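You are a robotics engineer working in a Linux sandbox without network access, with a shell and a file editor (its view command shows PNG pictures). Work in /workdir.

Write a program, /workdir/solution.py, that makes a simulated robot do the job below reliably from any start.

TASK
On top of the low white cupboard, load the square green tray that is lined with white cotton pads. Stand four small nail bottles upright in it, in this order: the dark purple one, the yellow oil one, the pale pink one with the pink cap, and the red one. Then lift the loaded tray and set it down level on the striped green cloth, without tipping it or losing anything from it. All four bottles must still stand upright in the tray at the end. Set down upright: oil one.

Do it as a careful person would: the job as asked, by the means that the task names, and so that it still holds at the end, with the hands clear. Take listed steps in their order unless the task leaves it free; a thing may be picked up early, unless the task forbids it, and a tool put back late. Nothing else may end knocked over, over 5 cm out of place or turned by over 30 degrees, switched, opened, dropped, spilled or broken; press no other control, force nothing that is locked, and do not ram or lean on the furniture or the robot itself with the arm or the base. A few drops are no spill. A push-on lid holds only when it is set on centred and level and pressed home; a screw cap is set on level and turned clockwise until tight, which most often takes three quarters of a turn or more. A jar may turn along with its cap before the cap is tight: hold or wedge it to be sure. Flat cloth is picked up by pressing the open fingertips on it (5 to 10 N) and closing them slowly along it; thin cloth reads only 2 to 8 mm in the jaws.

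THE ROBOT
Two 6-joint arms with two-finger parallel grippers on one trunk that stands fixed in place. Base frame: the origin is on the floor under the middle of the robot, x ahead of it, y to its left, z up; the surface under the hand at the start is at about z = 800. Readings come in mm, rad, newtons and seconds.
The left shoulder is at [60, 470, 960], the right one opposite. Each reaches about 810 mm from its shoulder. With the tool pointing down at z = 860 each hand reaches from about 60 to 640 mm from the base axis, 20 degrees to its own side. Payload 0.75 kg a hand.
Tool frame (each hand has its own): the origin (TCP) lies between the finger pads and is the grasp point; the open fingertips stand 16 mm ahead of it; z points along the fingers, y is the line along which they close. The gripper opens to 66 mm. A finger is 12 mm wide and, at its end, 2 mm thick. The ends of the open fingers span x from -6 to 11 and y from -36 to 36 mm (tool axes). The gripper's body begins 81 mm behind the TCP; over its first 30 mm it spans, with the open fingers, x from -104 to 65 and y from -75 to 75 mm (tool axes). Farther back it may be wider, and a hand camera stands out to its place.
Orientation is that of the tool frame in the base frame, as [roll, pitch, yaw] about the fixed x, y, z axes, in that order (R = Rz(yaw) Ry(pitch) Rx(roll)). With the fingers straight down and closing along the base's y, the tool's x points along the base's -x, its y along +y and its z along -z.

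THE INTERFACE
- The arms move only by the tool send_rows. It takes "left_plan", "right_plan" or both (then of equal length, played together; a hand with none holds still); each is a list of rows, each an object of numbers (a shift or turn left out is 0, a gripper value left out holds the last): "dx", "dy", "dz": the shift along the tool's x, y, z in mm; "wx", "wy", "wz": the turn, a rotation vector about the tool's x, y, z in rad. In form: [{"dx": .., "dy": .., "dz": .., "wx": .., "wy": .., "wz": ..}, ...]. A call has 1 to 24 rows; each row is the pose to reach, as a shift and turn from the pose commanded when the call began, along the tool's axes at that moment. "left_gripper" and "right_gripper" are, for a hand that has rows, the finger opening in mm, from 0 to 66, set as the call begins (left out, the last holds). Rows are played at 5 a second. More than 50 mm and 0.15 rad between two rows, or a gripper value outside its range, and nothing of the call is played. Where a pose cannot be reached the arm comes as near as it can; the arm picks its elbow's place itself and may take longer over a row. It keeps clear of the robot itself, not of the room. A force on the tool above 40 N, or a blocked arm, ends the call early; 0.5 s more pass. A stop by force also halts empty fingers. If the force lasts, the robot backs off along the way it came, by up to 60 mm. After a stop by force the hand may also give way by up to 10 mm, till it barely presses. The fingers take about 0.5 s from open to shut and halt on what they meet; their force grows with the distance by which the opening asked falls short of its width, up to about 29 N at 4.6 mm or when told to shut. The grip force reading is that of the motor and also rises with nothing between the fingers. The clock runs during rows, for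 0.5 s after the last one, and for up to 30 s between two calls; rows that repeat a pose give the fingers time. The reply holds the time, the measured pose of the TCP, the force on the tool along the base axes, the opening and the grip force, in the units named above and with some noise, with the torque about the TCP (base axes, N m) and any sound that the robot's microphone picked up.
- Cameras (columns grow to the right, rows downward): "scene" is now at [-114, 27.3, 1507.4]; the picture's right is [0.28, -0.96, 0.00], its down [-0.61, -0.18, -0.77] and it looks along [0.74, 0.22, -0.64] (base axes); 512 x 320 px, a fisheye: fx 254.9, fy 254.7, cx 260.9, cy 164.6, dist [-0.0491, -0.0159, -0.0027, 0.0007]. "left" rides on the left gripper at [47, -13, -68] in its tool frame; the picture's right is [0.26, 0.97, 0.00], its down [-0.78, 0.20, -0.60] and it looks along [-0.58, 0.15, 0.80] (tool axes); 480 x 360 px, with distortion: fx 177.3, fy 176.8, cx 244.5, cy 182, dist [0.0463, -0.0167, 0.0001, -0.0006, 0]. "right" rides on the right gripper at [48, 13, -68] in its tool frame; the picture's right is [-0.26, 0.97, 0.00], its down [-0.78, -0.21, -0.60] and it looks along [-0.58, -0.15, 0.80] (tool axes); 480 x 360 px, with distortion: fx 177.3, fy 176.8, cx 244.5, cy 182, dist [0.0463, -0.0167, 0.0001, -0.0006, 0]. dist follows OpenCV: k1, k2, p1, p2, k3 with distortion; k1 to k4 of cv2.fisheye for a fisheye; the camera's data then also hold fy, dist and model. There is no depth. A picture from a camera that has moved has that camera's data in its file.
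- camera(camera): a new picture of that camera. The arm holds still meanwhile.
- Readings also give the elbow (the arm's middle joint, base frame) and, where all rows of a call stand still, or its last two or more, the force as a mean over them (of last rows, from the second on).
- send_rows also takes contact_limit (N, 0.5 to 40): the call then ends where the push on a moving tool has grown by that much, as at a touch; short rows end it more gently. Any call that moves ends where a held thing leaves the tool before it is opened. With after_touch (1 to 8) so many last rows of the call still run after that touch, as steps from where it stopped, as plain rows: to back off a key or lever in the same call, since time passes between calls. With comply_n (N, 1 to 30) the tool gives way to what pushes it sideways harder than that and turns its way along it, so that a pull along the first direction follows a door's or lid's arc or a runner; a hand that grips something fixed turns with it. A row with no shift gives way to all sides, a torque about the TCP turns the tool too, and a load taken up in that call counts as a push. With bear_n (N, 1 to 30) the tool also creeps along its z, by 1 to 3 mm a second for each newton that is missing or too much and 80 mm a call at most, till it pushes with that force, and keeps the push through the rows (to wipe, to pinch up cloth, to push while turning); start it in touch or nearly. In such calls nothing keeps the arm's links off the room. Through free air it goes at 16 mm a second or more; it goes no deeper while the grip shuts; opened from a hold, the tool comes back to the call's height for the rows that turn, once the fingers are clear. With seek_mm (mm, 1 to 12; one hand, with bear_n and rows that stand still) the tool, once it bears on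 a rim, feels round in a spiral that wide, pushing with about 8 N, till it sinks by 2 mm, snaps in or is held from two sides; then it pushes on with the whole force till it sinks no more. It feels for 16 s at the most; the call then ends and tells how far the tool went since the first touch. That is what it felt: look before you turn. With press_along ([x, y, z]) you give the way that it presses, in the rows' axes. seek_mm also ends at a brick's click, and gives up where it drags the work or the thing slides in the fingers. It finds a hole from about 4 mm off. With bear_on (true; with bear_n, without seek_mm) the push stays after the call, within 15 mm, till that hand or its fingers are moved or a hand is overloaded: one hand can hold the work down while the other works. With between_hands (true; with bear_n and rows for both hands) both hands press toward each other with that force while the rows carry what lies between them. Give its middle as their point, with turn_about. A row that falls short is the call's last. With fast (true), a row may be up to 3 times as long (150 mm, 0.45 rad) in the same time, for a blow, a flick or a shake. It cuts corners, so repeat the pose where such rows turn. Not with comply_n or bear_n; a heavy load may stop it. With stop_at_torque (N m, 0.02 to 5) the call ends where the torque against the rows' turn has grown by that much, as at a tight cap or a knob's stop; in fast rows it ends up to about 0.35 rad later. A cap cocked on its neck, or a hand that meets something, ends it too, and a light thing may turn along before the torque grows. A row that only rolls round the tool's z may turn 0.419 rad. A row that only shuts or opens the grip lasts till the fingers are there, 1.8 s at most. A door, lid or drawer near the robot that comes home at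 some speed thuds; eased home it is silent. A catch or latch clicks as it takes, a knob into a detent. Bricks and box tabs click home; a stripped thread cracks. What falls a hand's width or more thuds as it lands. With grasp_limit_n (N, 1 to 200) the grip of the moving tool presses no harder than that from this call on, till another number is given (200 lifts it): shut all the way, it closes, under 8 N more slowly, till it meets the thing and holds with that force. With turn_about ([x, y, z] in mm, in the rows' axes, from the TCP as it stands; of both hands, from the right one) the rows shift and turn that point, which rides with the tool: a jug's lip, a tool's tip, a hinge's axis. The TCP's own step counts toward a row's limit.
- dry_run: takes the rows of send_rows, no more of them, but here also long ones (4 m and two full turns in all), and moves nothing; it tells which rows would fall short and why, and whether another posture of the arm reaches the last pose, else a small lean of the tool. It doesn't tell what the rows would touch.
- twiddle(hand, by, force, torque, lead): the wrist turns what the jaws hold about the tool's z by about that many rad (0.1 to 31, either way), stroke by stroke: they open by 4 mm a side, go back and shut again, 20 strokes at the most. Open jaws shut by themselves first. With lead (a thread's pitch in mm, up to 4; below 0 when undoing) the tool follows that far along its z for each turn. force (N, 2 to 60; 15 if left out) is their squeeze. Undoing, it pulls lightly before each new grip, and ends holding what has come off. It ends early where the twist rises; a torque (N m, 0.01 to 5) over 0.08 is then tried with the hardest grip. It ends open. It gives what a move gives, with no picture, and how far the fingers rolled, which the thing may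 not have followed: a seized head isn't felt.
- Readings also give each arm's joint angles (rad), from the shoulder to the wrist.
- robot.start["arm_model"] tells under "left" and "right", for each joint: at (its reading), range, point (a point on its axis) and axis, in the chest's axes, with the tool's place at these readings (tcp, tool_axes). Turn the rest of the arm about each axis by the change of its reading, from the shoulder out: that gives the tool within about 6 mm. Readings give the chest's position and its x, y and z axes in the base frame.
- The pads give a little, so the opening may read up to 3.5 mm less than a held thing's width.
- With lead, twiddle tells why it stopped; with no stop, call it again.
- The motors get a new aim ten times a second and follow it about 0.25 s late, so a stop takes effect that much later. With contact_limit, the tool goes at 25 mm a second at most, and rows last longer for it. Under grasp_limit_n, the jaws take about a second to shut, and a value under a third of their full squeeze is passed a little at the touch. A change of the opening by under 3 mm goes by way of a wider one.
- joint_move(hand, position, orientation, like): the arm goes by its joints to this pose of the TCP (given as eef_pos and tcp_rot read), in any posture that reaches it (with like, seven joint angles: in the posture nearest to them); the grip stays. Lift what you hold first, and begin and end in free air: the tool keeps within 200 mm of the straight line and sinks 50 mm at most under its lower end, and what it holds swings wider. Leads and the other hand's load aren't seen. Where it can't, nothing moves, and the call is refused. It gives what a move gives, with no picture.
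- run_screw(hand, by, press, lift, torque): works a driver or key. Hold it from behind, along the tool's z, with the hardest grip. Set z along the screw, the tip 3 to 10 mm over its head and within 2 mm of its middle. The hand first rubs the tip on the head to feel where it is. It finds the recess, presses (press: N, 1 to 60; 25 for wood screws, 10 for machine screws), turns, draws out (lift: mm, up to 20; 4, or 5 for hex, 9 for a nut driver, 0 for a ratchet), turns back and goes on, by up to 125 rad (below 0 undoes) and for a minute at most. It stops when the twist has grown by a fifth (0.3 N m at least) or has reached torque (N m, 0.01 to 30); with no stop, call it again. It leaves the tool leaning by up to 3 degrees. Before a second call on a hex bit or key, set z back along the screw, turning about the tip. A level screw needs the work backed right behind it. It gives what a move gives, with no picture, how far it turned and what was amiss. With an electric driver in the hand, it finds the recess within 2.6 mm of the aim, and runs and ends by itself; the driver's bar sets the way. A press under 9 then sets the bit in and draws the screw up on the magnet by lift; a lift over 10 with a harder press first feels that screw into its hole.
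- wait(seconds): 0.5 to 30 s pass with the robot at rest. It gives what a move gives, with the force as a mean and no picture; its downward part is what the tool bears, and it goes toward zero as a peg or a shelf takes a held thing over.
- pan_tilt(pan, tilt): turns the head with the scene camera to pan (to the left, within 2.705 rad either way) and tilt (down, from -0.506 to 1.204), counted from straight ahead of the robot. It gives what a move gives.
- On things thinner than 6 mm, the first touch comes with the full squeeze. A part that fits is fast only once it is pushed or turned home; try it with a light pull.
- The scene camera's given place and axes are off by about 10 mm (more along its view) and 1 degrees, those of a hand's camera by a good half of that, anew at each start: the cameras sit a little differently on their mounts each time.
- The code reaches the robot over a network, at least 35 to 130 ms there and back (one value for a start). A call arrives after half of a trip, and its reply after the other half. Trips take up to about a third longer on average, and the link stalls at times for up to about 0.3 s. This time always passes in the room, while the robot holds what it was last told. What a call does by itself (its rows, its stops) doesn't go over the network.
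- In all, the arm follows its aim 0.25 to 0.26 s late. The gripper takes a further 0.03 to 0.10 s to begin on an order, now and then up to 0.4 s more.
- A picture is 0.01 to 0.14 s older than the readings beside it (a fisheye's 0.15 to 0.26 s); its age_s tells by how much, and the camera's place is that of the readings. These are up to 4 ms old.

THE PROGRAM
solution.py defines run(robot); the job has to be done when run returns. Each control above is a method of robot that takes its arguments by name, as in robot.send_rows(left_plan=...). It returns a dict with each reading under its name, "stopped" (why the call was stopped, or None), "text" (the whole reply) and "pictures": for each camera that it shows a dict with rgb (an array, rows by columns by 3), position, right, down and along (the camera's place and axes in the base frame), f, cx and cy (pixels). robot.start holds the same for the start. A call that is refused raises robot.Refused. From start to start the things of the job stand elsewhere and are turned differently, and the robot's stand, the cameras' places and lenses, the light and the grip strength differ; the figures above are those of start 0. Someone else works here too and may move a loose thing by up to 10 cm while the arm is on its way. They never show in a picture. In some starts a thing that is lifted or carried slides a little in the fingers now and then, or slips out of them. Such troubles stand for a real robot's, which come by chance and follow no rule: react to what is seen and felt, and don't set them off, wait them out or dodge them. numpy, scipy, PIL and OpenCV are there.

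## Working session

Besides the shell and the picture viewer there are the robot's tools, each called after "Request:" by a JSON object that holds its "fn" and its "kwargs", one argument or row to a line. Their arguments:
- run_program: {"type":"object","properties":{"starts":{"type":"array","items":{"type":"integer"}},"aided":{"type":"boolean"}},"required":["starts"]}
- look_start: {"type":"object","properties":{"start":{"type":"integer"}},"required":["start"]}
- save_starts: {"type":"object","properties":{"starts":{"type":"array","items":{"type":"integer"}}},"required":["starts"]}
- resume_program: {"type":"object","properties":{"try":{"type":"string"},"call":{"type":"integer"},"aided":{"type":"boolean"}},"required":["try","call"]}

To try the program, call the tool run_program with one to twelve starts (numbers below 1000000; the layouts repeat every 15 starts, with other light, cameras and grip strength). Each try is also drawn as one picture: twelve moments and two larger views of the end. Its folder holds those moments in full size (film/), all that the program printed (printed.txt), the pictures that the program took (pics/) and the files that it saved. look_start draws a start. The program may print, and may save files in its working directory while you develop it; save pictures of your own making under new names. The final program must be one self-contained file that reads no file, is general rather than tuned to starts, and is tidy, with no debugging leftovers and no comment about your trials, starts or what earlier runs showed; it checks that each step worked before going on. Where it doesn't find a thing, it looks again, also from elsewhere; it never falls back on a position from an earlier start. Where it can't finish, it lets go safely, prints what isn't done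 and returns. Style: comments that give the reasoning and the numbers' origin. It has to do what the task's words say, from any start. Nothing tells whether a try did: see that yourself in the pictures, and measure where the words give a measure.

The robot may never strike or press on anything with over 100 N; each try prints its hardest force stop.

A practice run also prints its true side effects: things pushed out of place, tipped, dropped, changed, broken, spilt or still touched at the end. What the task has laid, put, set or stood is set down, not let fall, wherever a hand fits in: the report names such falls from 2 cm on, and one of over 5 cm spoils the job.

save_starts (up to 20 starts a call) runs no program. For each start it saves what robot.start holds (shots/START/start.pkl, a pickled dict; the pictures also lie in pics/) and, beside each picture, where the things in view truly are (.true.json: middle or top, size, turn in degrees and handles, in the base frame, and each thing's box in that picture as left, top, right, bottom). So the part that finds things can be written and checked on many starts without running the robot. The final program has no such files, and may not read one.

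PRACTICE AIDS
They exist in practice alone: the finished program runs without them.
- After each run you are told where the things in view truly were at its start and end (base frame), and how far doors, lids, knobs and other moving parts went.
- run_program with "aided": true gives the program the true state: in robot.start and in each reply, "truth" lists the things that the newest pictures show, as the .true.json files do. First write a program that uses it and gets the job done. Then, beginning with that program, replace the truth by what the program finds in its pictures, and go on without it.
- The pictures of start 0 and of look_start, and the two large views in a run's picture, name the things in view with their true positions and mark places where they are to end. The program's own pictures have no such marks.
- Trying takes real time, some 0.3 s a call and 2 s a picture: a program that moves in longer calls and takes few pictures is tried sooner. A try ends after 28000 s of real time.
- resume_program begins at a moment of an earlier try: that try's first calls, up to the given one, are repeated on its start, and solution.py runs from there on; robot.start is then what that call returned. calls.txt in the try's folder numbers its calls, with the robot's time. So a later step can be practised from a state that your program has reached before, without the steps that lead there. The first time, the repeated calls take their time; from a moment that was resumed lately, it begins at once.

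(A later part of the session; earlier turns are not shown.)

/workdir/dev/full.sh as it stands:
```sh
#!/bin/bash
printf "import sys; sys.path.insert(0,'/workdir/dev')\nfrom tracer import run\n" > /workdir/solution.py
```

```bash
cd /workdir/dev; ./full.sh; cat p5_plan.py
```

```text
from p4_find import *
#--
# ---------------------------------------------------------------- Plans for the right hand

PAD = np.array([5.0, 0.0, 11.0])    # the middle of the fingertips' pads, tool frame
GRIP_HEIGHT = 60.0      # on the cap; the fingers then stay over the neighbours' bodies
CARRY = 22.0            # a carried bottle's foot clears the tray's walls by 10 mm, and it would not fall far
SLACK = 24.0            # nearer to the stretched arm, the joints' friction reads as a force that stops the move
ROOM = 12.0             # twice what the soft arm may stray from its way
LEG = 40.0              # a bottle is carried so far between two checks of the grip
# Openings: round a cap of 19 mm with room for error, just free of it between its neighbours, and astride a wall of 3 mm.
OPEN_PICK, OPEN_PLACE, OPEN_WALL, OPEN_WIDE = 46.0, 32.0, 13.0, 66.0
RAISE_LEAN = np.radians(38)     # standing a bottle up turns the hand by 90 degrees; so it leans about as much before as after
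MOST_TURN = np.radians(25)      # the tray is squared to the cloth, but stays under the 30 degrees that count as turned
SAG = np.radians(1.0)           # the pads give about so much under the loaded tray


def hand_points(width):
    """Points on the right hand's fingers, rail, camera and bracket (tool frame), from the given sizes and the pictures."""
    sections = [a + t * (b - a) for a, b in zip(FINGER_HULL, FINGER_HULL[1:]) for t in (0, 1 / 3, 2 / 3)]
    finger = np.array([c[k] + t * (c[k + 2] - c[k]) for c in sections for k in (0, 1) for t in np.linspace(0, 1, 4)])
    rail = [[x, y, z] for x in (-21, 0, 21) for y in np.linspace(-75, 75, 13) for z in (-72, -95)]
    camera = [[x, y, z] for x, z in ((41, -73), (54, -64), (60, -72), (65, -81)) for y in (3, 15, 27)]
    bracket = [[x, y, z] for x, z in ((-55, -105), (-80, -105), (-104, -105), (-104, -135)) for y in (-25, 0, 25)]
    return np.vstack([*fingers(finger, width), rail, camera, bracket])


HAND = {width: hand_points(width) for width in (OPEN_PICK, OPEN_PLACE, OPEN_WALL)}


def grip_height(held):
    """How high over its foot the pads hold a bottle given in the tool frame."""
    return (PAD - held.foot) @ held.axis


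def gripped(bottle):
    """The bottle (tool frame) as the shut fingers hold it: in their middle plane."""
    height, axis = grip_height(bottle), unit(bottle.axis * [1, 0, 1])
    return Bottle(bottle.kind, bottle.at(height) * [1, 0, 1] - height * axis, axis)


def room(points, others):
    """The least distance from points to the other bottles."""
    return min([b.distance(points).min() for b in others] + [100.0])


def rim_distance(points, tray):
    """The least distance from points to the tray's walls."""
    return np.maximum(np.abs(off_middle(points, tray) - WALL) - 1.5, points[:, 2] - tray[0][2] - TRAY_HIGH).min()


def merit(free):
    """What so much room is worth, in mm: more than ROOM nothing more, the last few millimetres much.
    The plans weigh each radian of an awkward pose against a few mm of it."""
    return min(free, ROOM) - 3 * max(5 - free, 0)


def plan_pick(chain, bottle, others):
    """The best way to take a standing bottle by its cap. The hand leans as little as lets it reach,
    but by 18 degrees, so that its camera sees the cap from the side. Gives (merit, p, R) or None."""
    cap, options = bottle.at(GRIP_HEIGHT), []
    for swing in np.radians([0, 12, -12, 24, -24, 36, -36, 50, -50]):
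        for lean in np.radians(np.arange(18, 71, 2)):
            R = pointing(bearing(cap - chain.shoulder) + swing, lean)
            p = cap - R @ PAD
            if chain.slack(p + CARRY * UP, R) >= SLACK:
                options.append((merit(room(p + HAND[OPEN_PICK] @ R.T, others)) - 3 * abs(swing) - 12 * lean, p, R))
                break
    return max(options, key=lambda o: o[0], default=None)


def plan_place(chain, held, R, spot, others):
    """The best way to stand the held bottle on spot, turning only about the vertical. Gives (merit, p, R) or None."""
    R, options = levelling(R @ held.axis, UP) @ R, []
    radial = bearing(spot - chain.shoulder) - bearing(np.cross(R[:, 1], UP))
    for swing in np.radians([0, 15, -15, 30, -30, 45, -45, 60, -60]):
        turned = yawed(radial + swing) @ R
        p = spot - turned @ held.foot
        if chain.slack(p + CARRY * UP, turned) >= SLACK:
            options.append((merit(room(p + HAND[OPEN_PLACE] @ turned.T, others)) - 4 * abs(swing), p, turned))
    return max(options, key=lambda o: o[0], default=None)


def plan_spots(chain, waiting, spots, loaded):
    """Of all ways to share out the free spots, takes the one that leaves the hand the most room
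    and the bottles the freest ways. Gives the first waiting bottle's spot."""
    def total(order):
        value, placed = 0, list(loaded)
        for k, (bottle, spot) in enumerate(zip(waiting, order)):
            others = placed + waiting[k + 1:]
            pick = plan_pick(chain, bottle, others)
            if pick:
                place = plan_place(chain, bottle.seen_from(*pick[1:]), pick[2], spot, others)
                way = np.linspace(bottle.foot, spot, 20) + CARRY * UP
                value += pick[0] + (place[0] if place else -100) + 0.3 * min(room(way, others), 35)
            placed.append(Bottle(bottle.kind, spot))
        return value
    return max(permutations(spots, min(len(waiting), len(spots))), key=total)[0]


def plan_carry(chain, held, start, goal, others):
    """The shortest low way for the held bottle round the others, straight or by one corner.
    Gives its poses, at most LEG apart, or None."""
    (p0, R0), (p1, R1) = start, goal
    a, b, w = p0 + R0 @ held.foot, p1 + R1 @ held.foot, turn_of(R1 @ R0.T)
    points = np.vstack([HAND[OPEN_PLACE], held.points()])
    need = min(ROOM, room(p0 + points @ R0.T, others) - 1, room(p1 + points @ R1.T, others) - 1)

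    def length(corner):
        return np.linalg.norm(corner - a) + np.linalg.norm(corner - b)

    def poses(corner, step):
        marks = [0, np.linalg.norm(corner - a), length(corner)]
        for begin, end in zip(marks, marks[1:]):
            for s in np.linspace(begin, end, int((end - begin) / step) + 2)[1:]:
                R = turn(w * s / (marks[2] + 1e-6)) @ R0
                yield np.array([np.interp(s, marks, k) for k in zip(a, corner, b)]) - R @ held.foot, R
    # No corner lies far ahead of or behind the ends: other things stand at the back, and in front is the cupboard's edge.
    steps = np.arange(-192, 193, 16.0)
    ways = (a + b) / 2 + level_grid(steps[np.abs(steps) < abs(a[0] - b[0]) / 2 + 45], steps, 0).reshape(-1, 3)
    for corner in sorted(ways, key=lambda c: length(c) + 0.01 * np.linalg.norm(2 * c - a - b)):
        if all(chain.slack(p, R) >= SLACK - 8 and room(p + points @ R.T, others) >= need for p, R in poses(corner, 8)):
            return list(poses(corner, LEG)) if length(corner) > LEG else [goal]
    return None


def plan_raise(hand, bottle, others, tray):
    """How to stand a lying bottle up where it is: the hand takes the cap leaning towards the foot, lifts it clear,
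    and turns it over the foot's edge. Gives the hand's poses, the grasp first, or None."""
    R = pointing(bearing(bottle.axis), -RAISE_LEAN)
    p = bottle.at(GRIP_HEIGHT) - R @ PAD
    edge, w = bottle.foot - BODY_RADIUS * UP, turn_of(levelling(bottle.axis, UP))
    if off_middle(edge, tray) < TRAY_HALF + 3 * BODY_RADIUS:
        return None
    poses = [(p, R)] + [(edge + ROOM * UP + turn(t * w) @ (p - edge), turn(t * w) @ R) for t in np.r_[0, eased(90, 6)]]
    points = np.vstack([HAND[OPEN_PICK], bottle.seen_from(p, R).points()])
    for p, R in poses[::3] + [poses[-1], (p + 80 * UP, R)]:
        free = min(room(p + points @ R.T, others), rim_distance(p + points @ R.T, tray))
        if free < 8 or hand.chain.slack(p, R) < SLACK or hand.posture(p, R) is None:
            return None
    return poses


def fallen_grasps(chain, bottle, others, tray, floor, back):
    """Ways to take a fallen bottle by its cap or its body, the best first, as (opening, p, R).
    Beyond x = back stand other things, up to 140 mm high."""
    level, options = unit(bottle.axis * [1, 1, 0]), []
    pitches, rolls = np.radians(np.arange(-48, 49, 12)), np.radians(np.arange(-45, 46, 9))
    for sign, skew, pitch, roll in product((1, -1), (0, 0.4, -0.4), pitches, rolls):
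        R = yawed(skew) @ turn(roll * level) @ pointing(bearing(sign * level), pitch)
        for height, width in ((GRIP_HEIGHT, OPEN_PLACE), (CAP_TOP - 7, OPEN_PLACE), (BODY_HIGH / 2, OPEN_PICK)):
            p = bottle.at(height) - R @ PAD
            if chain.slack(p + 60 * UP, R) < SLACK:
                continue
            rise = max(floor + 3 - (p + HAND[width] @ R.T)[:, 2].min(), 0)      # keeps the lower finger off the floor
            p[2] += rise
            cloud = np.vstack([p + (HAND[width] - [0, 0, k]) @ R.T for k in (0, 25)])
            behind = np.maximum(back - cloud[:, 0], cloud[:, 2] - floor - 140).min()
            free = min(room(cloud, others), 3 * rim_distance(cloud, tray), behind)      # grazing the tray does no harm
            if rise < 5 and free > 1:
                cost = 15 * abs(skew) + 5 * abs(roll) + 2 * abs(pitch) + rise + 0.1 * abs(height - GRIP_HEIGHT)
                options.append((merit(free) - cost, width, p, R))
    return [option[1:] for option in sorted(options, key=lambda o: -o[0])]


def plan_fetch(hand, bottle, grasps, beds, others):
    """The first of the grasps from which a fallen bottle can be laid as one of beds; the joints are to turn little.
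    Gives (opening, grasp, laying pose) or None."""
    for width, p, R in grasps:
        start = hand.posture(p, R)
        if start is None or hand.posture(p + 90 * UP, R) is None:
            continue
        held, ends = gripped(bottle.seen_from(p, R)), []
        axis = R @ held.axis
        for bed in beds:
            turned = yawed(bearing(bed.axis) - bearing(axis)) @ levelling(axis, unit(axis * [1, 1, 0])) @ R
            there = bed.foot - turned @ held.foot
            end = hand.posture(there, turned)
            if end is not None and hand.chain.slack(there + 90 * UP, turned) > SLACK \
                    and room(there + HAND[width] @ turned.T, others) > ROOM:
                ends.append((np.abs(end - start).sum(), there, turned))
        if ends:
            return width, (p, R), min(ends, key=lambda e: e[0])[1:]
    return None


def tray_spots(tray, wall):
    """Four places on the pads, alike on both sides of the grip so that the tray hangs level.
    The two by the wall that will be gripped stand back and apart, which leaves room for the inner finger."""
    out, along = SIDES[wall], np.cross(UP, SIDES[wall])
    return [tray[0] + tray[1] @ (v * out + s * u * along + TRAY_FLOOR * UP) for v, u in ((-36, 32), (15, 39)) for s in (1, -1)]


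def plan_tray(hand, tray, cloth, bottles):
    """The best grip on the middle of a wall, fingers down, from which the hand reaches the cloth too.
    Without bottles, it reckons with them on their spots. Gives (wall, p, R, the tray's turn) or None."""
    by, options = np.clip(wrap(bearing(cloth[1][:, 0]) - bearing(tray[1][:, 0]), np.pi / 2), -MOST_TURN, MOST_TURN), []
    for wall, sign, shift in product(range(4), (1, -1), (0, 3, -3, 6, -6, 10, -10)):
        out = tray[1] @ SIDES[wall]
        along = np.cross(UP, out)
        R = turn(SAG * along) @ pointing(bearing(sign * along), 0)
        p = tray[0] + WALL * out + shift * along + TRAY_FLOOR * UP - R @ FINGER_END
        ends = [(p + 60 * UP, R), (cloth[0] + yawed(by) @ (p - tray[0]), yawed(by) @ R)]
        slack = min(hand.chain.slack(*end) for end in ends)
        roll = max(abs(wrap(bearing(-axes[:, 0]) - bearing(place - hand.chain.shoulder))) for place, axes in ends)
        free = room(p + HAND[OPEN_WALL] @ R.T, bottles or [Bottle('', spot) for spot in tray_spots(tray, wall)])
        if slack >= SLACK / 2:
            options.append((merit(free) - 0.25 * abs(shift) - roll + 0.05 * min(slack, 90), ends, (wall, p, R, by)))
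    for _, ends, plan in sorted(options, key=lambda o: -o[0]):
        if all(hand.posture(*end) is not None for end in ends):
            return plan
    return None
```

Request:
{"fn": "run_program", "kwargs": {
  "starts": [10010,9009],
  "aided": true
}}

```text
start 10010: the program ran to its end; ended at 323 s after 179 calls; force stops 0; side effects: none; picture: runs/033_start10010/film.png
truly, at the start (base frame, mm): plum polish bottle middle [545.0, -90.0, 823.0], turned -90.0 degrees; pad tray top [431.0, -25.0, 804.0], turned -107.0 degrees; cuticle oil bottle middle [545.0, 10.0, 823.0], turned -90.0 degrees; pink gel bottle middle [500.0, 100.0, 823.0], turned -90.0 degrees; red polish bottle middle [390.0, 110.0, 823.0], turned -90.0 degrees; cotton pad tray middle [431.0, -25.0, 806.0], turned -107.0 degrees; small terry cloth middle [427.0, -252.0, 803.0], its own corners [[328.0, -148.0, 803.0], [322.0, -346.0, 803.0], [521.0, -352.0, 803.0], [527.0, -155.0, 803.0]], 100% lying open; red polish brush middle [390.0, 110.0, 841.0], turned -90.0 degrees; spray bottle trigger middle [363.0, 310.0, 1025.0], turned to -0.0 degrees (shut 0.0, open 20.0); pink gel brush middle [500.0, 100.0, 841.0], turned -90.0 degrees; cotton pad middle [414.0, 8.0, 802.0], its own corners [[399.0, 43.0, 802.0], [383.0, -4.0, 802.0], [428.0, -27.0, 802.0], [444.0, 20.0, 802.0]], 100% lying open; cotton pad middle [397.0, -50.0, 802.0], its own corners [[380.0, -15.0, 802.0], [367.0, -63.0, 802.0], [413.0, -84.0, 802.0], [427.0, -35.0, 802.0]], 100% lying open; spray bottle middle [400.0, 310.0, 935.0], turned 0.0 degrees; cotton pad middle [455.0, -66.0, 802.0], its own corners [[435.0, -34.0, 802.0], [426.0, -83.0, 802.0], [475.0, -99.0, 802.0], [483.0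, -49.0, 802.0]], 100% lying open; plum polish brush middle [545.0, -90.0, 841.0], turned -90.0 degrees; cuticle oil brush middle [545.0, 10.0, 841.0], turned -90.0 degrees
truly, at the end (base frame, mm): plum polish bottle middle [471.0, -263.0, 830.0], turned -64.0 degrees; pad tray top [432.0, -242.0, 809.0], turned -90.0 degrees; cuticle oil bottle middle [464.0, -209.0, 830.0], turned -55.0 degrees; pink gel bottle middle [390.0, -276.0, 830.0], turned -73.0 degrees; red polish bottle middle [402.0, -210.0, 830.0], turned -84.0 degrees; cotton pad tray middle [432.0, -242.0, 811.0], turned -90.0 degrees; small terry cloth middle [428.0, -254.0, 803.0], its own corners [[329.0, -150.0, 803.0], [323.0, -347.0, 803.0], [521.0, -354.0, 803.0], [527.0, -157.0, 803.0]], 100% lying open; spray bottle trigger middle [363.0, 310.0, 1025.0], turned to -0.0 degrees (shut 0.0, open 20.0); pink gel brush middle [390.0, -276.0, 848.0], turned -73.0 degrees; red polish brush middle [402.0, -210.0, 848.0], turned -84.0 degrees; plum polish brush middle [471.0, -263.0, 848.0], turned -64.0 degrees; cuticle oil brush middle [464.0, -209.0, 848.0], turned -55.0 degrees; cotton pad middle [405.0, -286.0, 811.0], its own corners [[375.0, -266.0, 807.0], [387.0, -311.0, 820.0], [433.0, -304.0, 807.0], [424.0, -261.0, 807.0]], 100% lying open; spray bottle middle [400.0, 310.0, 935.0], turned 0.0 degrees; cotton pad middle [404.0, -223.0, 807.0], its own corners [[380.0, -193.0, 807.0], [378.0, -243.0, 807.0], [428.0, -253.0, 807.0], [430.0, -202.0, 807.0]], 100% lying open; cotton pad middle [466.0, -281.0, 807.0], its own corners [[437.0, -255.0, 807.0], [444.0, -305.0, 807.0], [494.0, -306.0, 807.0], [488.0, -256.0, 807.0]], 100% lying open
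truly, parts that move: spray bottle trigger turns from 0 (shut) to 20 (open) degrees: -0 at the start, -0 to -0 on the way, -0 at the end; body lotion pump bottle pump slides from 0 (shut) to 13 (open) mm: -0 at the start, -0 to -0 on the way, -0 at the end
The four bottles stand in the tray, and the tray stands on the cloth.

start 9009: the program ran to its end; ended at 331 s after 182 calls; force stops 0; side effects: none; picture: runs/033_start9009/film.png
truly, at the start (base frame, mm): plum polish bottle middle [495.0, -140.0, 823.0], turned -90.0 degrees; pad tray top [364.0, -69.0, 804.0], turned -74.0 degrees; cuticle oil bottle middle [495.0, -40.0, 823.0], turned -90.0 degrees; pink gel bottle middle [450.0, 50.0, 823.0], turned -90.0 degrees; red polish bottle middle [340.0, 60.0, 823.0], turned -90.0 degrees; cotton pad tray middle [364.0, -69.0, 806.0], turned -74.0 degrees; small terry cloth middle [377.0, -302.0, 803.0], its own corners [[278.0, -198.0, 803.0], [272.0, -396.0, 803.0], [471.0, -402.0, 803.0], [477.0, -205.0, 803.0]], 100% lying open; red polish brush middle [340.0, 60.0, 841.0], turned -90.0 degrees; spray bottle trigger middle [313.0, 260.0, 1025.0], turned to -0.0 degrees (shut 0.0, open 20.0); pink gel brush middle [450.0, 50.0, 841.0], turned -90.0 degrees; spray bottle middle [350.0, 260.0, 935.0], turned 0.0 degrees; lid middle [570.0, 140.0, 927.0], turned -90.0 degrees; plum polish brush middle [495.0, -140.0, 841.0], turned -90.0 degrees; cotton pad middle [390.0, -34.0, 802.0], its own corners [[356.0, -15.0, 802.0], [373.0, -63.0, 802.0], [423.0, -52.0, 802.0], [406.0, -5.0, 802.0]], 100% lying open; cuticle oil brush middle [495.0, -40.0, 841.0], turned -90.0 degrees; cotton pad middle [332.0, -51.0, 802.0], its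 own corners [[300.0, -29.0, 802.0], [312.0, -78.0, 802.0], [363.0, -73.0, 802.0], [351.0, -24.0, 802.0]], 100% lying open
truly, at the end (base frame, mm): plum polish bottle middle [350.0, -258.0, 830.0], turned -84.0 degrees; pad tray top [379.0, -292.0, 809.0], turned -90.0 degrees; cuticle oil bottle middle [343.0, -306.0, 830.0], turned -93.0 degrees; pink gel bottle middle [420.0, -305.0, 830.0], turned -111.0 degrees; red polish bottle middle [411.0, -257.0, 830.0], turned -84.0 degrees; cotton pad tray middle [379.0, -292.0, 811.0], turned -90.0 degrees; small terry cloth middle [377.0, -302.0, 803.0], its own corners [[278.0, -198.0, 803.0], [272.0, -396.0, 803.0], [471.0, -402.0, 803.0], [477.0, -205.0, 803.0]], 100% lying open; spray bottle trigger middle [313.0, 260.0, 1025.0], turned to -0.0 degrees (shut 0.0, open 20.0); cuticle oil brush middle [343.0, -306.0, 848.0], turned -93.0 degrees; plum polish brush middle [350.0, -258.0, 848.0], turned -84.0 degrees; spray bottle middle [350.0, 260.0, 935.0], turned 0.0 degrees; pink gel brush middle [420.0, -305.0, 848.0], turned -111.0 degrees; red polish brush middle [411.0, -257.0, 848.0], turned -84.0 degrees; cotton pad middle [354.0, -327.0, 807.0], its own corners [[327.0, -300.0, 807.0], [330.0, -350.0, 807.0], [380.0, -353.0, 807.0], [377.0, -304.0, 807.0]], 100% lying open; cotton pad middle [352.0, -268.0, 807.0], its own corners [[328.0, -238.0, 807.0], [326.0, -289.0, 807.0], [376.0, -298.0, 807.0], [378.0, -247.0, 807.0]], 100% lying open; cotton pad middle [414.0, -326.0, 807.0], its own corners [[385.0, -301.0, 807.0], [391.0, -350.0, 807.0], [441.0, -351.0, 807.0], [436.0, -301.0, 807.0]], 100% lying open
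truly, parts that move: spray bottle trigger turns from 0 (shut) to 20 (open) degrees: -0 at the start, -0 to -0 on the way, -0 at the end; body lotion pump bottle pump slides from 0 (shut) to 13 (open) mm: -0 at the start, -0 to -0 on the way, -0 at the end
The four bottles stand in the tray, and the tray stands on the cloth.
```

```bash
cd /workdir/runs; for s in 9009 2002 7007; do echo == $s; cat 029_start$s/printed.txt; ls 029_start$s/pics | grep png | sed 's/.png//; s/_right/R/; s/_left/L/' | tr '\n' ' '; echo; awk '{printf "%s:%s%s ", $1,$2,substr($4,1,1)}' 029_start$s/calls.txt | cut -d' ' -f125-; echo; done
```

```text
== 9009
A step failed: the right arm was stopped: stopped in row 10 (right hand): the held thing left the tool; the commanded pose is now the measured one.
A step failed: the right arm was stopped: stopped in row 10 (right hand): the held thing left the tool; the commanded pose is now the measured one.
The four bottles stand in the tray, and the tray stands on the cloth.
000L 000R 000_scene 005R 007R 010L 012L 013L 016R 018R 021R 025R 029R 033R 034R 037R 039R 042R 044R 047L 051L 054L 058R 060R 064R 065L 074R 075L 081R 084R 086R 088R 090R 096L 099R 101R 104R 107R 110R 112R 114R 119R 120L 128R 129L 137R 139R 142R 147L 150R 152R 154R 158R 160R 162R 164R 166R 170R 171L 176R 177L 185R 187R 190R 192R 194R 196R 200R 201L 207R 208L 214R 215L 217R 219R 221R 230R 231L 241R 243R 245R 247R 250R 252R 262L 264R 266R 268R 
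125:230.2c 126:234.6s 127:234.7c 128:240.7s 129:242.8s 130:242.9c 131:245.9s 132:245.9c 133:247.5s 134:247.5c 135:249.1s 136:249.2c 137:250.8s 138:250.8c 139:252.4s 140:255.0s 141:255.0c 142:255.2c 143:257.8s 144:260.4s 145:262.7s 146:265.2s 147:265.3c 148:265.5c 149:267.5s 150:269.0s 151:270.6s 152:272.9s 153:274.5s 154:277.0s 155:277.1c 156:280.3s 157:280.3c 158:283.3s 159:283.4c 160:284.9s 161:285.0c 162:286.6s 163:286.6c 164:288.2s 165:288.2c 166:289.8s 167:291.3s 168:294.1s 169:294.1c 170:294.3c 171:298.4s 172:300.7s 173:303.1s 174:305.4s 175:305.4c 176:305.7c 177:307.7s 178:310.0s 179:311.6s 180:314.1s 181:314.1c 182:314.2c 183:318.6s 184:318.7c 185:322.9s 186:322.9c 187:327.3s 188:327.4c 189:333.1s 190:335.5s 191:337.0s 192:338.6s 193:340.1s 194:342.9s 195:344.4s 196:344.5c 197:344.5c 198:347.3s 199:348.9s 200:350.4s 201:352.0s 202:354.5s 203:355.9s 204:358.2s 205:359.8s 206:359.8c 207:363.4s 208:363.5c 209:366.9s 210:367.0c 211:370.4s 212:370.4c 213:373.9s 214:374.0c 215:377.4s 216:377.4c 217:379.8s 218:382.1s 219:383.5s 220:385.6s 221:386.8s 222:389.3s 223:393.5s 224:395.8s 225:395.9c 226:398.9s 227:398.9c 228:403.3s 229:403.3c 230:406.7s 231:406.8c 

== 2002
A step failed: the pink bottle has slipped out.
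A step failed: the tray sags in the fingers.
The four bottles stand in the tray, and the tray stands on the cloth.
000L 000R 000_scene 005R 008R 010L 012L 013L 016R 018R 021R 025R 029R 033R 034R 037R 039R 042R 044R 047L 051L 054L 058R 060R 065R 066L 072R 073L 080R 082R 084R 088R 089L 093R 094L 100R 102R 104R 110L 112R 115R 117R 121R 123R 126R 127L 133R 134L 141R 144R 146R 148R 151R 152L 158R 159L 165R 166L 168R 170R 173R 180R 181L 189R 192R 194R 196R 198R 209L 213R 215R 217R 218L 220R 223R 225R 232R 233L 240R 242R 245R 255L 258R 260R 262R 
125:226.7c 126:226.9c 127:230.9s 128:233.1s 129:235.3s 130:237.7s 131:237.8c 132:238.0c 133:242.1s 134:244.5s 135:246.6s 136:249.1s 137:249.2c 138:249.3c 139:252.4s 140:252.4c 141:256.7s 142:256.7c 143:260.8s 144:260.9c 145:266.9s 146:269.1s 147:271.3s 148:272.9s 149:275.9s 150:276.0c 151:276.1c 152:278.9s 153:280.5s 154:282.1s 155:284.5s 156:285.9s 157:288.1s 158:289.7s 159:289.8c 160:293.5s 161:293.6c 162:296.8s 163:296.9c 164:300.1s 165:300.2c 166:303.2s 167:303.3c 168:305.8s 169:308.1s 170:310.1s 171:312.6s 172:314.8s 173:316.2s 174:318.6s 175:322.8s 176:325.0s 177:325.0c 178:330.5s 179:332.9s 180:333.0c 181:337.2s 182:337.3c 183:340.8s 184:340.9c 185:342.2c 186:345.2s 187:345.3c 188:349.6s 189:349.6c 190:353.1s 191:353.2c 192:359.3s 193:360.7s 194:364.5s 195:366.1s 196:368.9s 197:369.0c 198:369.1c 199:373.6s 200:375.2s 201:377.6s 202:378.8s 203:381.2s 204:383.0s 205:383.1c 206:386.7s 207:386.8c 208:391.6s 209:391.7c 210:394.1s 211:396.6s 212:398.2s 213:400.4s 214:402.2s 215:404.8s 216:409.0s 217:412.8s 218:412.9c 219:418.3s 220:420.1s 221:420.2c 222:424.4s 223:424.5c 224:427.8s 225:427.9c 

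== 7007
A step failed: the tray sags in the fingers.
The four bottles stand in the tray, and the tray stands on the cloth.
000L 000R 000_scene 005R 008R 010L 012L 013L 016R 018R 021R 025R 029R 033R 034R 037R 039R 042R 044R 047L 051L 054L 058R 060R 064R 065L 074R 075L 081R 084R 086R 088R 090R 094R 095L 104R 105L 111R 113R 115R 117R 122R 123L 129R 130L 136R 138R 140R 143R 146R 147L 153R 154L 160R 161L 163R 165R 168R 173R 174L 184R 187R 189R 191R 193R 204L 207R 209R 211R 213R 214L 217R 219R 221R 227R 228L 234R 236R 239R 248L 251R 253R 255R 257R 
125:232.3s 126:232.4c 127:232.7c 128:238.2s 129:240.7s 130:242.3s 131:244.9s 132:245.1c 133:245.2c 134:249.7s 135:249.8c 136:254.3s 137:254.4c 138:258.7s 139:258.8c 140:264.9s 141:266.7s 142:268.4s 143:271.5s 144:271.6c 145:271.7c 146:274.6s 147:276.2s 148:277.9s 149:279.5s 150:281.9s 151:283.4s 152:285.8s 153:287.6s 154:287.8c 155:291.5s 156:291.6c 157:295.1s 158:295.2c 159:298.7s 160:298.9c 161:302.4s 162:302.5c 163:305.2s 164:307.7s 165:310.0s 166:311.4s 167:313.6s 168:315.1s 169:317.5s 170:321.8s 171:323.6s 172:323.7c 173:326.8s 174:326.9c 175:331.1s 176:331.3c 177:335.9s 178:336.0c 179:341.1s 180:341.2c 181:343.1c 182:346.3s 183:346.4c 184:350.8s 185:350.9c 186:356.3s 187:356.5c 188:361.0s 189:364.1s 190:365.8s 191:368.8s 192:368.9c 193:369.1c 194:372.0s 195:374.4s 196:375.9s 197:378.1s 198:379.9s 199:380.1c 200:383.8s 201:383.9c 202:387.6s 203:387.7c 204:390.1s 205:392.6s 206:394.1s 207:396.3s 208:397.7s 209:400.1s 210:404.3s 211:407.4s 212:407.5c 213:410.5s 214:410.6c 215:414.9s 216:415.1c 217:418.4s 218:418.5c 219:422.0s 220:422.2c 
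```

View /workdir/runs/029_start9009/film.png

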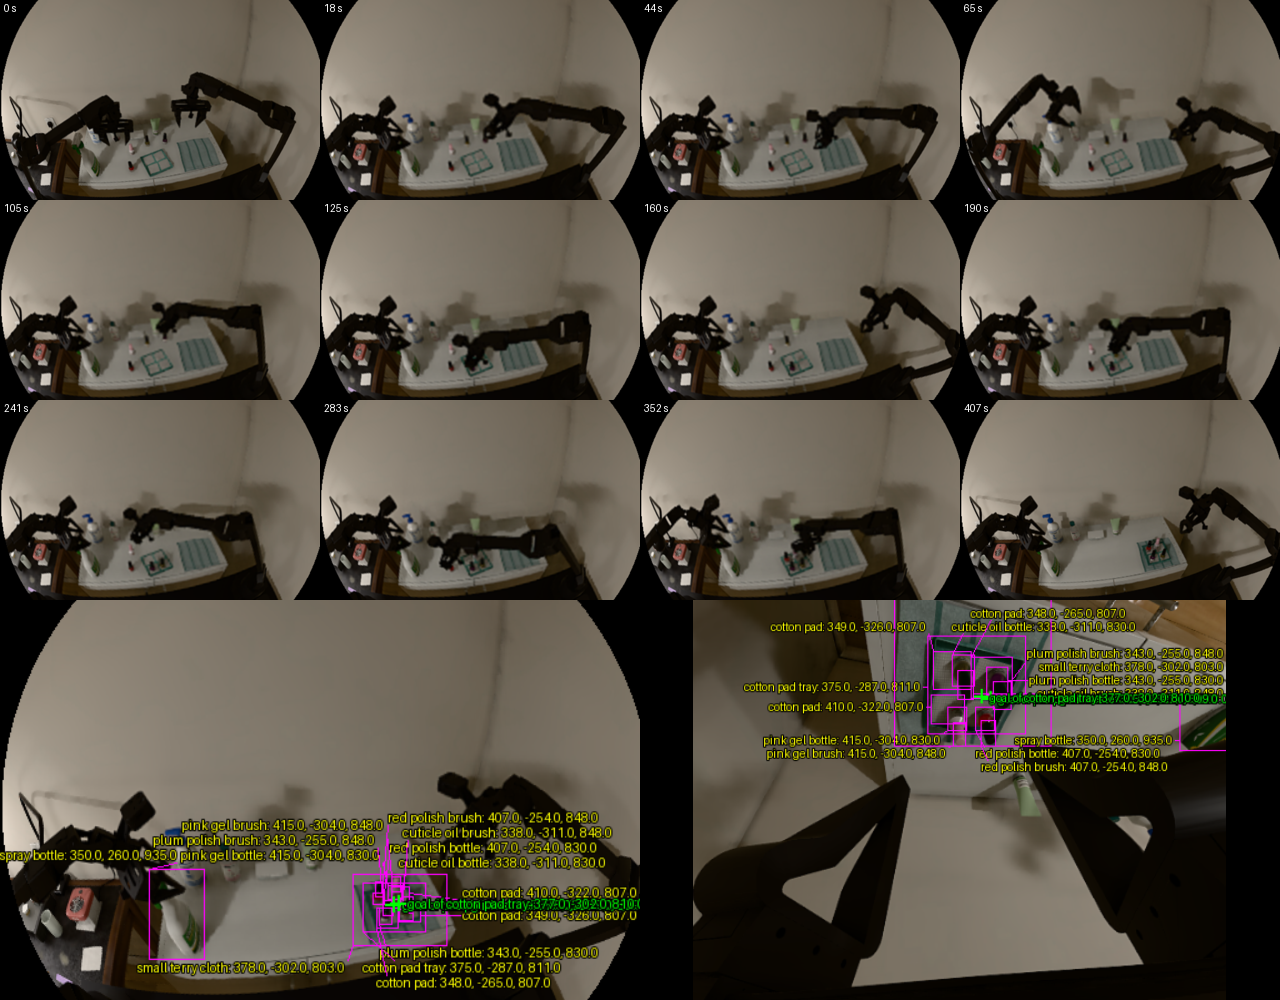

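```bash
cd /workdir/dev; cut -c1-260 ../runs/033_start10010/trace.txt | tail -12; cat inject.py; cat spy.py; cat an23.py; cat p4_find.py
```

```text
118 212s in_hand red tool (33.5,-0.0,64.0) err (-8.3,-0.3,-0.1) tilt 0.6 true (391.0,109.0,821.0) tilt 0 yaw -90.0 w 16.6
124 222s in_hand red tool (34.1,0.0,63.7) err (-7.7,-1.5,0.6) tilt 0.6 true (413.0,18.0,823.0) tilt 1 yaw -96.0 w 16.6
130 232s load red in tray (37.7,30.4,1.3) err (-7.2,-0.6,-0.7) true (415.0,20.0,802.0) tilt 0 yaw -95.0 tray (-4.7,-0.4,0.0) true (431.0,-25.0,800.0) tilt 0 yaw -107.0
137 244s survey tray (-6.5,0.7,0.0) cloth (-1.0,3.0,0.0) (-5.3,0.5,-1.0) (-4.0,1.3,-1.2) (-6.8,-0.5,-1.6) (-6.1,1.1,-1.5) 4 ['the loaded tray is not set down on the cloth'] true (431.0,-25.0,800.0) tilt 0 yaw -107.0
152 272s take_wall tip (405.6,-81.7,5.0) 0.3 32.7 true (433.0,-21.0,800.0) tilt 0 yaw -106.0
155 278s check_pinch tip (405.2,-82.6,33.6) 0.3 32.4 true (433.0,-22.0,829.0) tilt 0 yaw -107.0 [1, 0, 1, 0] sag 0.3
157 281s check_pinch tip (407.2,-140.6,32.2) 0.3 33.2 true (431.0,-79.0,829.0) tilt 1 yaw -103.0 [1, 1, 1, 1] sag 0.7
159 285s check_pinch tip (412.7,-198.1,32.6) 0.3 33.0 true (432.0,-135.0,829.0) tilt 1 yaw -99.0 [1, 1, 1, 1] sag 0.7
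161 288s check_pinch tip (417.2,-254.3,33.9) 0.6 32.4 true (432.0,-191.0,822.0) tilt 3 yaw -94.0 [3, 2, 3, 2] sag 6.4
163 292s check_pinch tip (422.3,-312.4,34.0) 0.6 33.0 true (432.0,-249.0,822.0) tilt 2 yaw -90.0 [3, 2, 3, 2] sag 6.0
179 323s survey tray (-7.1,-1.4,0.0) cloth (-5.0,5.0,0.0) (-3.8,0.9,-0.4) (-3.7,1.5,-0.8) (-6.3,0.7,0.0) (-6.1,1.8,-0.3) 4 [] true (432.0,-242.0,805.0) tilt 0 yaw -90.0
RESULT [] False
from p6_job import *
def drop_on_wall(side,along,off):
    """drops the held bottle with its axis off mm outside the wall that faces side (base frame)"""
    def todo(job):
        fix(job);n=max(SIDES@job.tray[1].T,key=lambda n:n@side)
        job.carry(job.tray[0]+n*(WALL+off)+along*np.cross(UP,n)+2*UP)
        job.hand.hold(6,grip=50)
        job.upset=True
        return job.do()
    return todo
def drop_tray(part):
    def todo(job):
        hand=job.hand;fix(job);job.empty_squeeze=job.empty_squeeze or 25.7
        hand.move(hand.pose()[0]+TRAY_LIFT*UP,step=5,free=False,within=4)
        p,R=job.hanging()
        if part:hand.move(hand.pose()[0]+part*(job.cloth[0]-p)*[1,1,0],step=10,free=False)
        hand.hold(3,grip=5);hand.hold(3,grip=0)
        job.upset=True
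        return job.do()
    return todo
def fix(job):
    if job.front is None: job.front=job.cloth[0][0]-130
    if len(job.benches)==1: job.benches=np.linspace(job.cloth[0],job.benches[0],7)
def refind(**was):
    def todo(job):
        fix(job)
        for k,p in was.items(): job.bottles[k]=Bottle(k,np.r_[p,job.table+5])
        job.upset=True
        return job.do()
    return todo
def sag_series():
    def todo(job):
        import pickle
        hand=job.hand;out=[];hand.hold(1)
        def shot():
            v=hand.look();out.append((v.picture,hand.q.copy(),hand.width,hand.squeeze,dict(hand.robot.T)))
        shot();hand.move(hand.pose()[0]+TRAY_LIFT*UP,step=5,free=False,within=4);shot()
        for part in(.5,1):
            p,R=job.hanging();hand.move(hand.pose()[0]+part*(job.cloth[0]-p)*[1,1,0],step=10,free=False);shot()
        for n in(20,16,13,11,9,7,5,3):
            hand.hold(4,grip=0,grasp_limit_n=n);shot()
        hand.hold(3,grip=5);hand.hold(3,grip=0,grasp_limit_n=200);shot()
        pickle.dump(out,open('series.pkl','wb'))
    return todo
import pickle,numpy as np
np.set_printoptions(precision=2,suppress=True,linewidth=200)
class Spy:
    """logs every call and reply"""
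    def __init__(s,robot,hide=False):
        s._r=robot;s.log=[];s.Refused=robot.Refused;s.start=robot.start
        s.T={};s._t(robot.start)
    def _t(s,r):
        t=r.get('truth')
        if t:
            for x in (t['things'] if isinstance(t,dict) else t): s.T[x['name']]=x
    def __getattr__(s,n):
        f=getattr(s._r,n)
        def g(**k):
            r=f(**k);s._t(r);s.log.append((n,k,r));return r
        return g
    def save(s,name='log.pkl'): pickle.dump((s.start,s.log),open(name,'wb'))
from p6_job import *
import tracer,pickle,sys,types
run=sys.argv[1]
st,L=pickle.load(open(f'/workdir/runs/{run}/log.pkl','rb'))
robot=types.SimpleNamespace(start=st);job=Job(robot);tracer.restore(job,robot,f'/workdir/runs/{run}/snaps.pkl',int(sys.argv[2]))
kind=sys.argv[3];hand,bottle,others=job.hand,job.bottles[kind],job.others(kind)
print(bottle.foot,bottle.axis,job.tray[0],[b.foot for b in others],job.benches)
beds=[]
for bench, swing in product([job.cloth[0]] + job.benches, np.radians([90, -90, 65, -65, 115, -115])):
    axis = heading(bearing(bench - hand.chain.shoulder) + swing)
    bed = Bottle(kind, job.ground(bench) + BODY_RADIUS * UP, axis)
    if all(plan_raise(hand, bed.varied(0, a * UP), others, job.tray) for a in (-0.15, 0.15)):beds.append(bed)
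print(len(beds))
for k in [None]+[k for k in ORDER if k!=kind]:
    o=[b for b in others if b.kind!=k]
    print(k,plan_fetch(hand,bottle,beds,o,job.tray,job.ground(bottle.foot)[2]+2,job.back) is not None)
print(plan_fetch(hand,bottle,beds,[],job.tray,job.ground(bottle.foot)[2]+2,job.back) is not None)
from p3_view import *
#--
# ---------------------------------------------------------------- The bottles

# All four bottles have one shape: a round body, a neck, and a tall cap that tapers (heights over the foot, and radii).
BODY_RADIUS, BODY_HIGH, CAP_RADIUS, CAP_MIDDLE, CAP_TOP = 15.0, 33.0, 9.5, 55.0, 75.0
CAP_PROFILE = [35.5, 47.0, 73.3, CAP_TOP], [9.3, 9.35, 7.7, 6.8]
CAP_TAPER = 0.125               # by the profile, the cap is so much thinner for each mm up
# The liquids' colours, as the angle of (red less green, blue less green). The fourth bottle is told by its pink cap.
LIQUID_HUE, PINK_HUE = {'purple': 0.65, 'oil': -1.3, 'red': 0.0}, 0.8
FALLEN_TILT = 0.65              # beyond this its weight lies outside its foot
# How far a fit may shift and turn a guess: three lengths and three angles.
STANDING, FALLEN = (15, 15, 1.5, 0.01, 0.01, 0.01), (15, 15, 6, 0.12, 0.12, 0.2)


class Bottle:
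    """A bottle by the middle of its foot and the direction of its cap."""

    def __init__(self, kind, foot, axis=UP):
        self.kind, self.foot, self.axis = kind, np.asarray(foot, float), unit(axis)
        self.support = 0.0      # how many edges in the pictures bear it out

    def at(self, height):
        return self.foot + np.multiply.outer(height, self.axis)

    def tilt(self):
        return float(np.arccos(np.clip(self.axis[2], -1, 1)))

    def fallen(self):
        return self.tilt() > FALLEN_TILT

    def varied(self, shift, w=(0, 0, 0)):
        """Shifted, and turned about the middle of the cap."""
        axis = turn(w) @ self.axis
        return Bottle(self.kind, self.at(CAP_MIDDLE) + shift - CAP_MIDDLE * axis, axis)

    def placed(self, p, R):
        """The bottle, given in the frame p, R, in the base frame."""
        return Bottle(self.kind, p + R @ self.foot, R @ self.axis)

    def seen_from(self, p, R):
        """The bottle in the frame p, R."""
        return Bottle(self.kind, (self.foot - p) @ R, self.axis @ R)

    def points(self):
        """Four rings on its surface."""
        rings = (BODY_RADIUS, 0), (BODY_RADIUS, BODY_HIGH), (CAP_RADIUS, CAP_MIDDLE), (CAP_RADIUS, CAP_TOP)
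        points = [r * heading(a) + h * UP for a in np.arange(12) * np.pi / 6 for r, h in rings]
        return self.foot + points @ levelling(UP, self.axis).T

    def distance(self, points, parts=((BODY_RADIUS, BODY_HIGH), (CAP_RADIUS, CAP_TOP))):
        """From each point to the bottle, taken as two cylinders; below 0 inside."""
        d = points - self.foot
        h = d @ self.axis
        r = np.sqrt(np.maximum((d * d).sum(-1) - h * h, 0))
        gaps = [(r - radius, np.maximum(h - high, -h)) for radius, high in parts]
        return np.min([np.hypot(np.maximum(a, 0), np.maximum(b, 0)) + np.minimum(np.maximum(a, b), 0) for a, b in gaps], 0)

    def hides(self, points, eye):
        """Which points of its cap the body hides."""
        sight = points[:, None] + np.arange(2, 40, 3.0)[:, None] * unit(eye - points)[:, None]
        return self.distance(sight, [(BODY_RADIUS, BODY_HIGH)]).min(1) < 0

    def outline(self, eye):
        """Points on the cap's outline as seen from eye, 9 on each side and 5 on each end, and the outward direction at each."""
        side = unit(np.cross(self.axis, eye - self.foot))
        near, high = np.cross(side, self.axis), (eye - self.foot) @ self.axis
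        h = np.linspace(38, 71, 9)
        r = np.interp(h, *CAP_PROFILE)[:, None]
        points, outward = [self.at(h) + r * side, self.at(h) - r * side], [np.tile(side, (9, 1)), np.tile(-side, (9, 1))]
        a = np.linspace(-0.8, 0.8, 5)[:, None]
        for end, sign in ((0, -1), (-1, 1)):
            h, r = CAP_PROFILE[0][end], CAP_PROFILE[1][end]
            ring = np.sin(a) * side + np.cos(a) * near * (-sign if high > h else sign)
            points.append(self.at(h) + r * ring)
            out = np.cross(np.cross(self.axis, ring), unit(points[-1] - eye))
            outward.append(unit(out * np.sign(out @ self.axis)[:, None] * sign))
        return np.vstack(points), np.vstack(outward)

    def hue(self, views):
        """The liquid's colour in the views: its hue and its strength."""
        total, n = np.zeros(3), 0
        for view in views:
            side = unit(np.cross(self.axis, view.place - self.foot))
            near = np.cross(side, self.axis)
            if self.fallen():
                points = self.at(np.arange(4.0, 25, 4))[:, None] + np.outer([-9, -3, 3, 9], side)
            else:       # from above, the liquid shows through the shoulder, over the label
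                arc = [11 * (np.cos(a) * near + np.sin(a) * side) for a in np.linspace(-1.1, 1.1, 5)]
                points = self.at(np.array([21.0, 24.0, 27.0]))[:, None] + arc
            uv = view.pixels(points).reshape(-1, 2)
            uv = uv[view.shows(uv)]
            total, n = total + sample(view.rgb, uv).sum(0), n + len(uv)
        r, g, b = total / max(n, 1)
        return np.arctan2(b - g, r - g), np.hypot(b - g, r - g) / (r + g + b + 0.1)

    def right_colour(self, views):
        """The pink one is pale. The others have some colour, and are nearer to their own hue than to another's."""
        hue, strength = self.hue(views)
        if self.kind == 'pink':
            return strength < 0.1
        off = {kind: abs(wrap(hue - own)) for kind, own in LIQUID_HUE.items()}
        return strength > 0.04 and min(off, key=off.get) == self.kind and off[self.kind] < 0.7


def fit_cap(views, guess, spread=STANDING, axes=np.eye(3), others=()):
    """Fits the cap's outline, which is much plainer than the glass's. spread: how far the guess may be shifted along,
    and turned about, the axes. Gives the bottle and the views that agree with it."""
    x, spread, bottle = np.zeros(6), np.array(spread, float), guess
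    for reach in (6.0, 3.0, 1.5):       # how many mm each round seeks the edges
        found = []
        for view in views:
            points, outward = bottle.outline(view.place)
            uv = view.pixels(points)
            step = view.pixels(points + outward) - uv
            scale, normal = np.median(np.linalg.norm(step, axis=1)), unit(step)
            shown = view.shows(uv) & ~bottle.hides(points, view.place) & ~view.behind(points, others)
            if shown.sum() < 10:
                continue
            # The pink cap's pale top counts as much as its side, and so does the side that the fingers shade black.
            image = np.maximum(np.minimum(1.4 * view.pink, 1), view.black) if guess.kind == 'pink' else view.black
            blends = sample(image, uv + 3 * normal) > 0.62      # against a deep shadow no edge can be asked for
            span = max(reach * scale, 1.5)
            uv, score = find_edges(image, uv, normal, span, lambda a, fall, b: fall * (a > 0.4) * (a - b > 0.15))
            shown &= (score > 0.04) | ~blends
            found.append((view, shown & (score > 0.04), uv, normal, shown, scale))
        if sum(f[1].sum() for f in found) < 8:
            return guess, []

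        def misses(x):
            varied = guess.varied(axes @ x[:3], axes @ x[3:])
            return [((v.pixels(varied.outline(v.place)[0]) - uv) * n).sum(1)[ok] for v, ok, uv, n, *_ in found]
        x = robust_fit(lambda x: np.concatenate(misses(x)), x, spread, reach / 2)
        bottle = guess.varied(axes @ x[:3], axes @ x[3:])
    # A view agrees if most of what it shows of the outline is met within 0.75 mm or a good pixel, on both sides and on an end.
    agree = []
    for (view, ok, _, _, shown, scale), miss in zip(found, misses(x)):
        close = np.zeros(len(ok), bool)
        close[ok] = np.abs(miss) < max(1.3, 0.75 * scale)
        met, asked = np.add.reduceat([close, shown], [0, 9, 18, 23], axis=1, dtype=int)
        if met.sum() >= max(0.6 * asked.sum(), 8) and (met[:2] >= np.minimum(asked[:2] // 2, 3)).all() and met[2:].max() >= 3:
            agree.append(view)
            bottle.support += np.exp(-miss ** 2).sum()
    return bottle, agree


def cap_scores(views, kind, feet, axis):
    """For each of feet: how much the views show a cap there, and none beside it or past its ends. Far views count less."""
    total, count, middle = 0, 0, feet + CAP_MIDDLE * axis
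    for view in views:
        sight = unit(view.place - middle)
        side = unit(np.cross(axis, sight))
        up = np.cross(sight, side)
        # Half the cap's length as seen: its ends are discs, which add to it when seen from above.
        half = 19.8 * (up @ axis)[..., None] * up + 8 * np.abs(sight @ axis)[..., None] * up
        image = view.pink if kind == 'pink' else view.black

        def at(offset):
            uv = view.pixels(middle + offset).astype(np.float32)
            return cv2.remap(image, uv[..., 0], uv[..., 1], cv2.INTER_LINEAR), view.shows(uv)
        inside, shown = zip(*map(at, (half - 4 * up, 4 * up - half, 5 * side, -5 * side)))
        outside = [value * seen for value, seen in map(at, (half + 4 * up, -4 * up - half, 14 * side, -14 * side))]
        shown = np.all(shown, 0) * 250 / np.maximum(np.linalg.norm(middle - view.place, axis=-1), 250)
        total = total + shown * np.clip((np.min(inside, 0) + np.mean(inside, 0)) / 2 - np.mean(outside, 0), 0, 1)
        count = count + shown
    return (total / (count + 0.5)).astype(np.float32)


def attitudes(rests, step):
    """Each (height of the foot, rise of the axis), turned all round in steps of so many degrees."""
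    return [(height, np.cos(rise) * heading(a) + np.sin(rise) * UP)
            for height, rise in rests for a in np.radians(np.arange(0, 360, step))]


UPRIGHT = [(0.0, UP)]
FLAT = attitudes([(BODY_RADIUS, 0.0)], 15)
# On the tray's wall a bottle can rest with its cap, its shoulder or its foot, or lean against it.
PROPPED = attitudes([(16, 0.14), (15, 0.36), (27, -0.26)], 15) + attitudes([(7, 1.15)], 30)


def guess_bottles(views, kind, table, near=None, radius=40, ways=UPRIGHT, others=()):
    """Places of a bottle with the right colour, the likeliest first: anywhere, or with its cap within radius of near."""
    xs, ys = (MAP_X, MAP_Y) if near is None else (c + np.arange(-radius, radius + 1, MAP_STEP) for c in near[:2])
    grid, guesses = level_grid(xs, ys, table), []
    for height, axis in ways:
        feet = grid + height * UP - CAP_MIDDLE * axis * [1, 1, 0]
        score = cap_scores(views, kind, feet, axis)
        peaks = (score == cv2.dilate(score, np.ones((7, 7), np.uint8))) & (score > 0.12)
        guesses += [(s, Bottle(kind, foot, axis)) for s, foot in zip(score[peaks], feet[peaks])]
    for _, guess in sorted(guesses, key=lambda g: -g[0])[:60 * len(ways)]:
        inside = guess.at(np.array([BODY_HIGH / 2, CAP_MIDDLE]))
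        if all(b.distance(inside).min() > 0 for b in others) and guess.right_colour(views):
            yield guess


def seek_bottle(views, kind, table, near=None, radius=40, ways=UPRIGHT, others=()):
    """Of the guesses that two views agree on (or the only one), the best borne out; else None."""
    found = []
    for guess in islice(guess_bottles(views, kind, table, near, radius, ways, others), 6 if ways is UPRIGHT else 24):
        bottle, agree = fit_cap(views, guess, STANDING if guess.tilt() == 0 else FALLEN, others=others)
        if len(agree) >= min(2, len(views)) and bottle.right_colour(agree):
            # The pink cap looks much the same from either end; the body's faint pink tells which way it lies.
            hue, strength = bottle.hue(agree)
            pinkish = min(strength, 0.025) * np.cos(hue - PINK_HUE) if kind == 'pink' else 0
            found.append((bottle.support * (1 + 15 * pinkish), bottle))
    return max(found, key=lambda f: f[0])[1] if found else None
```

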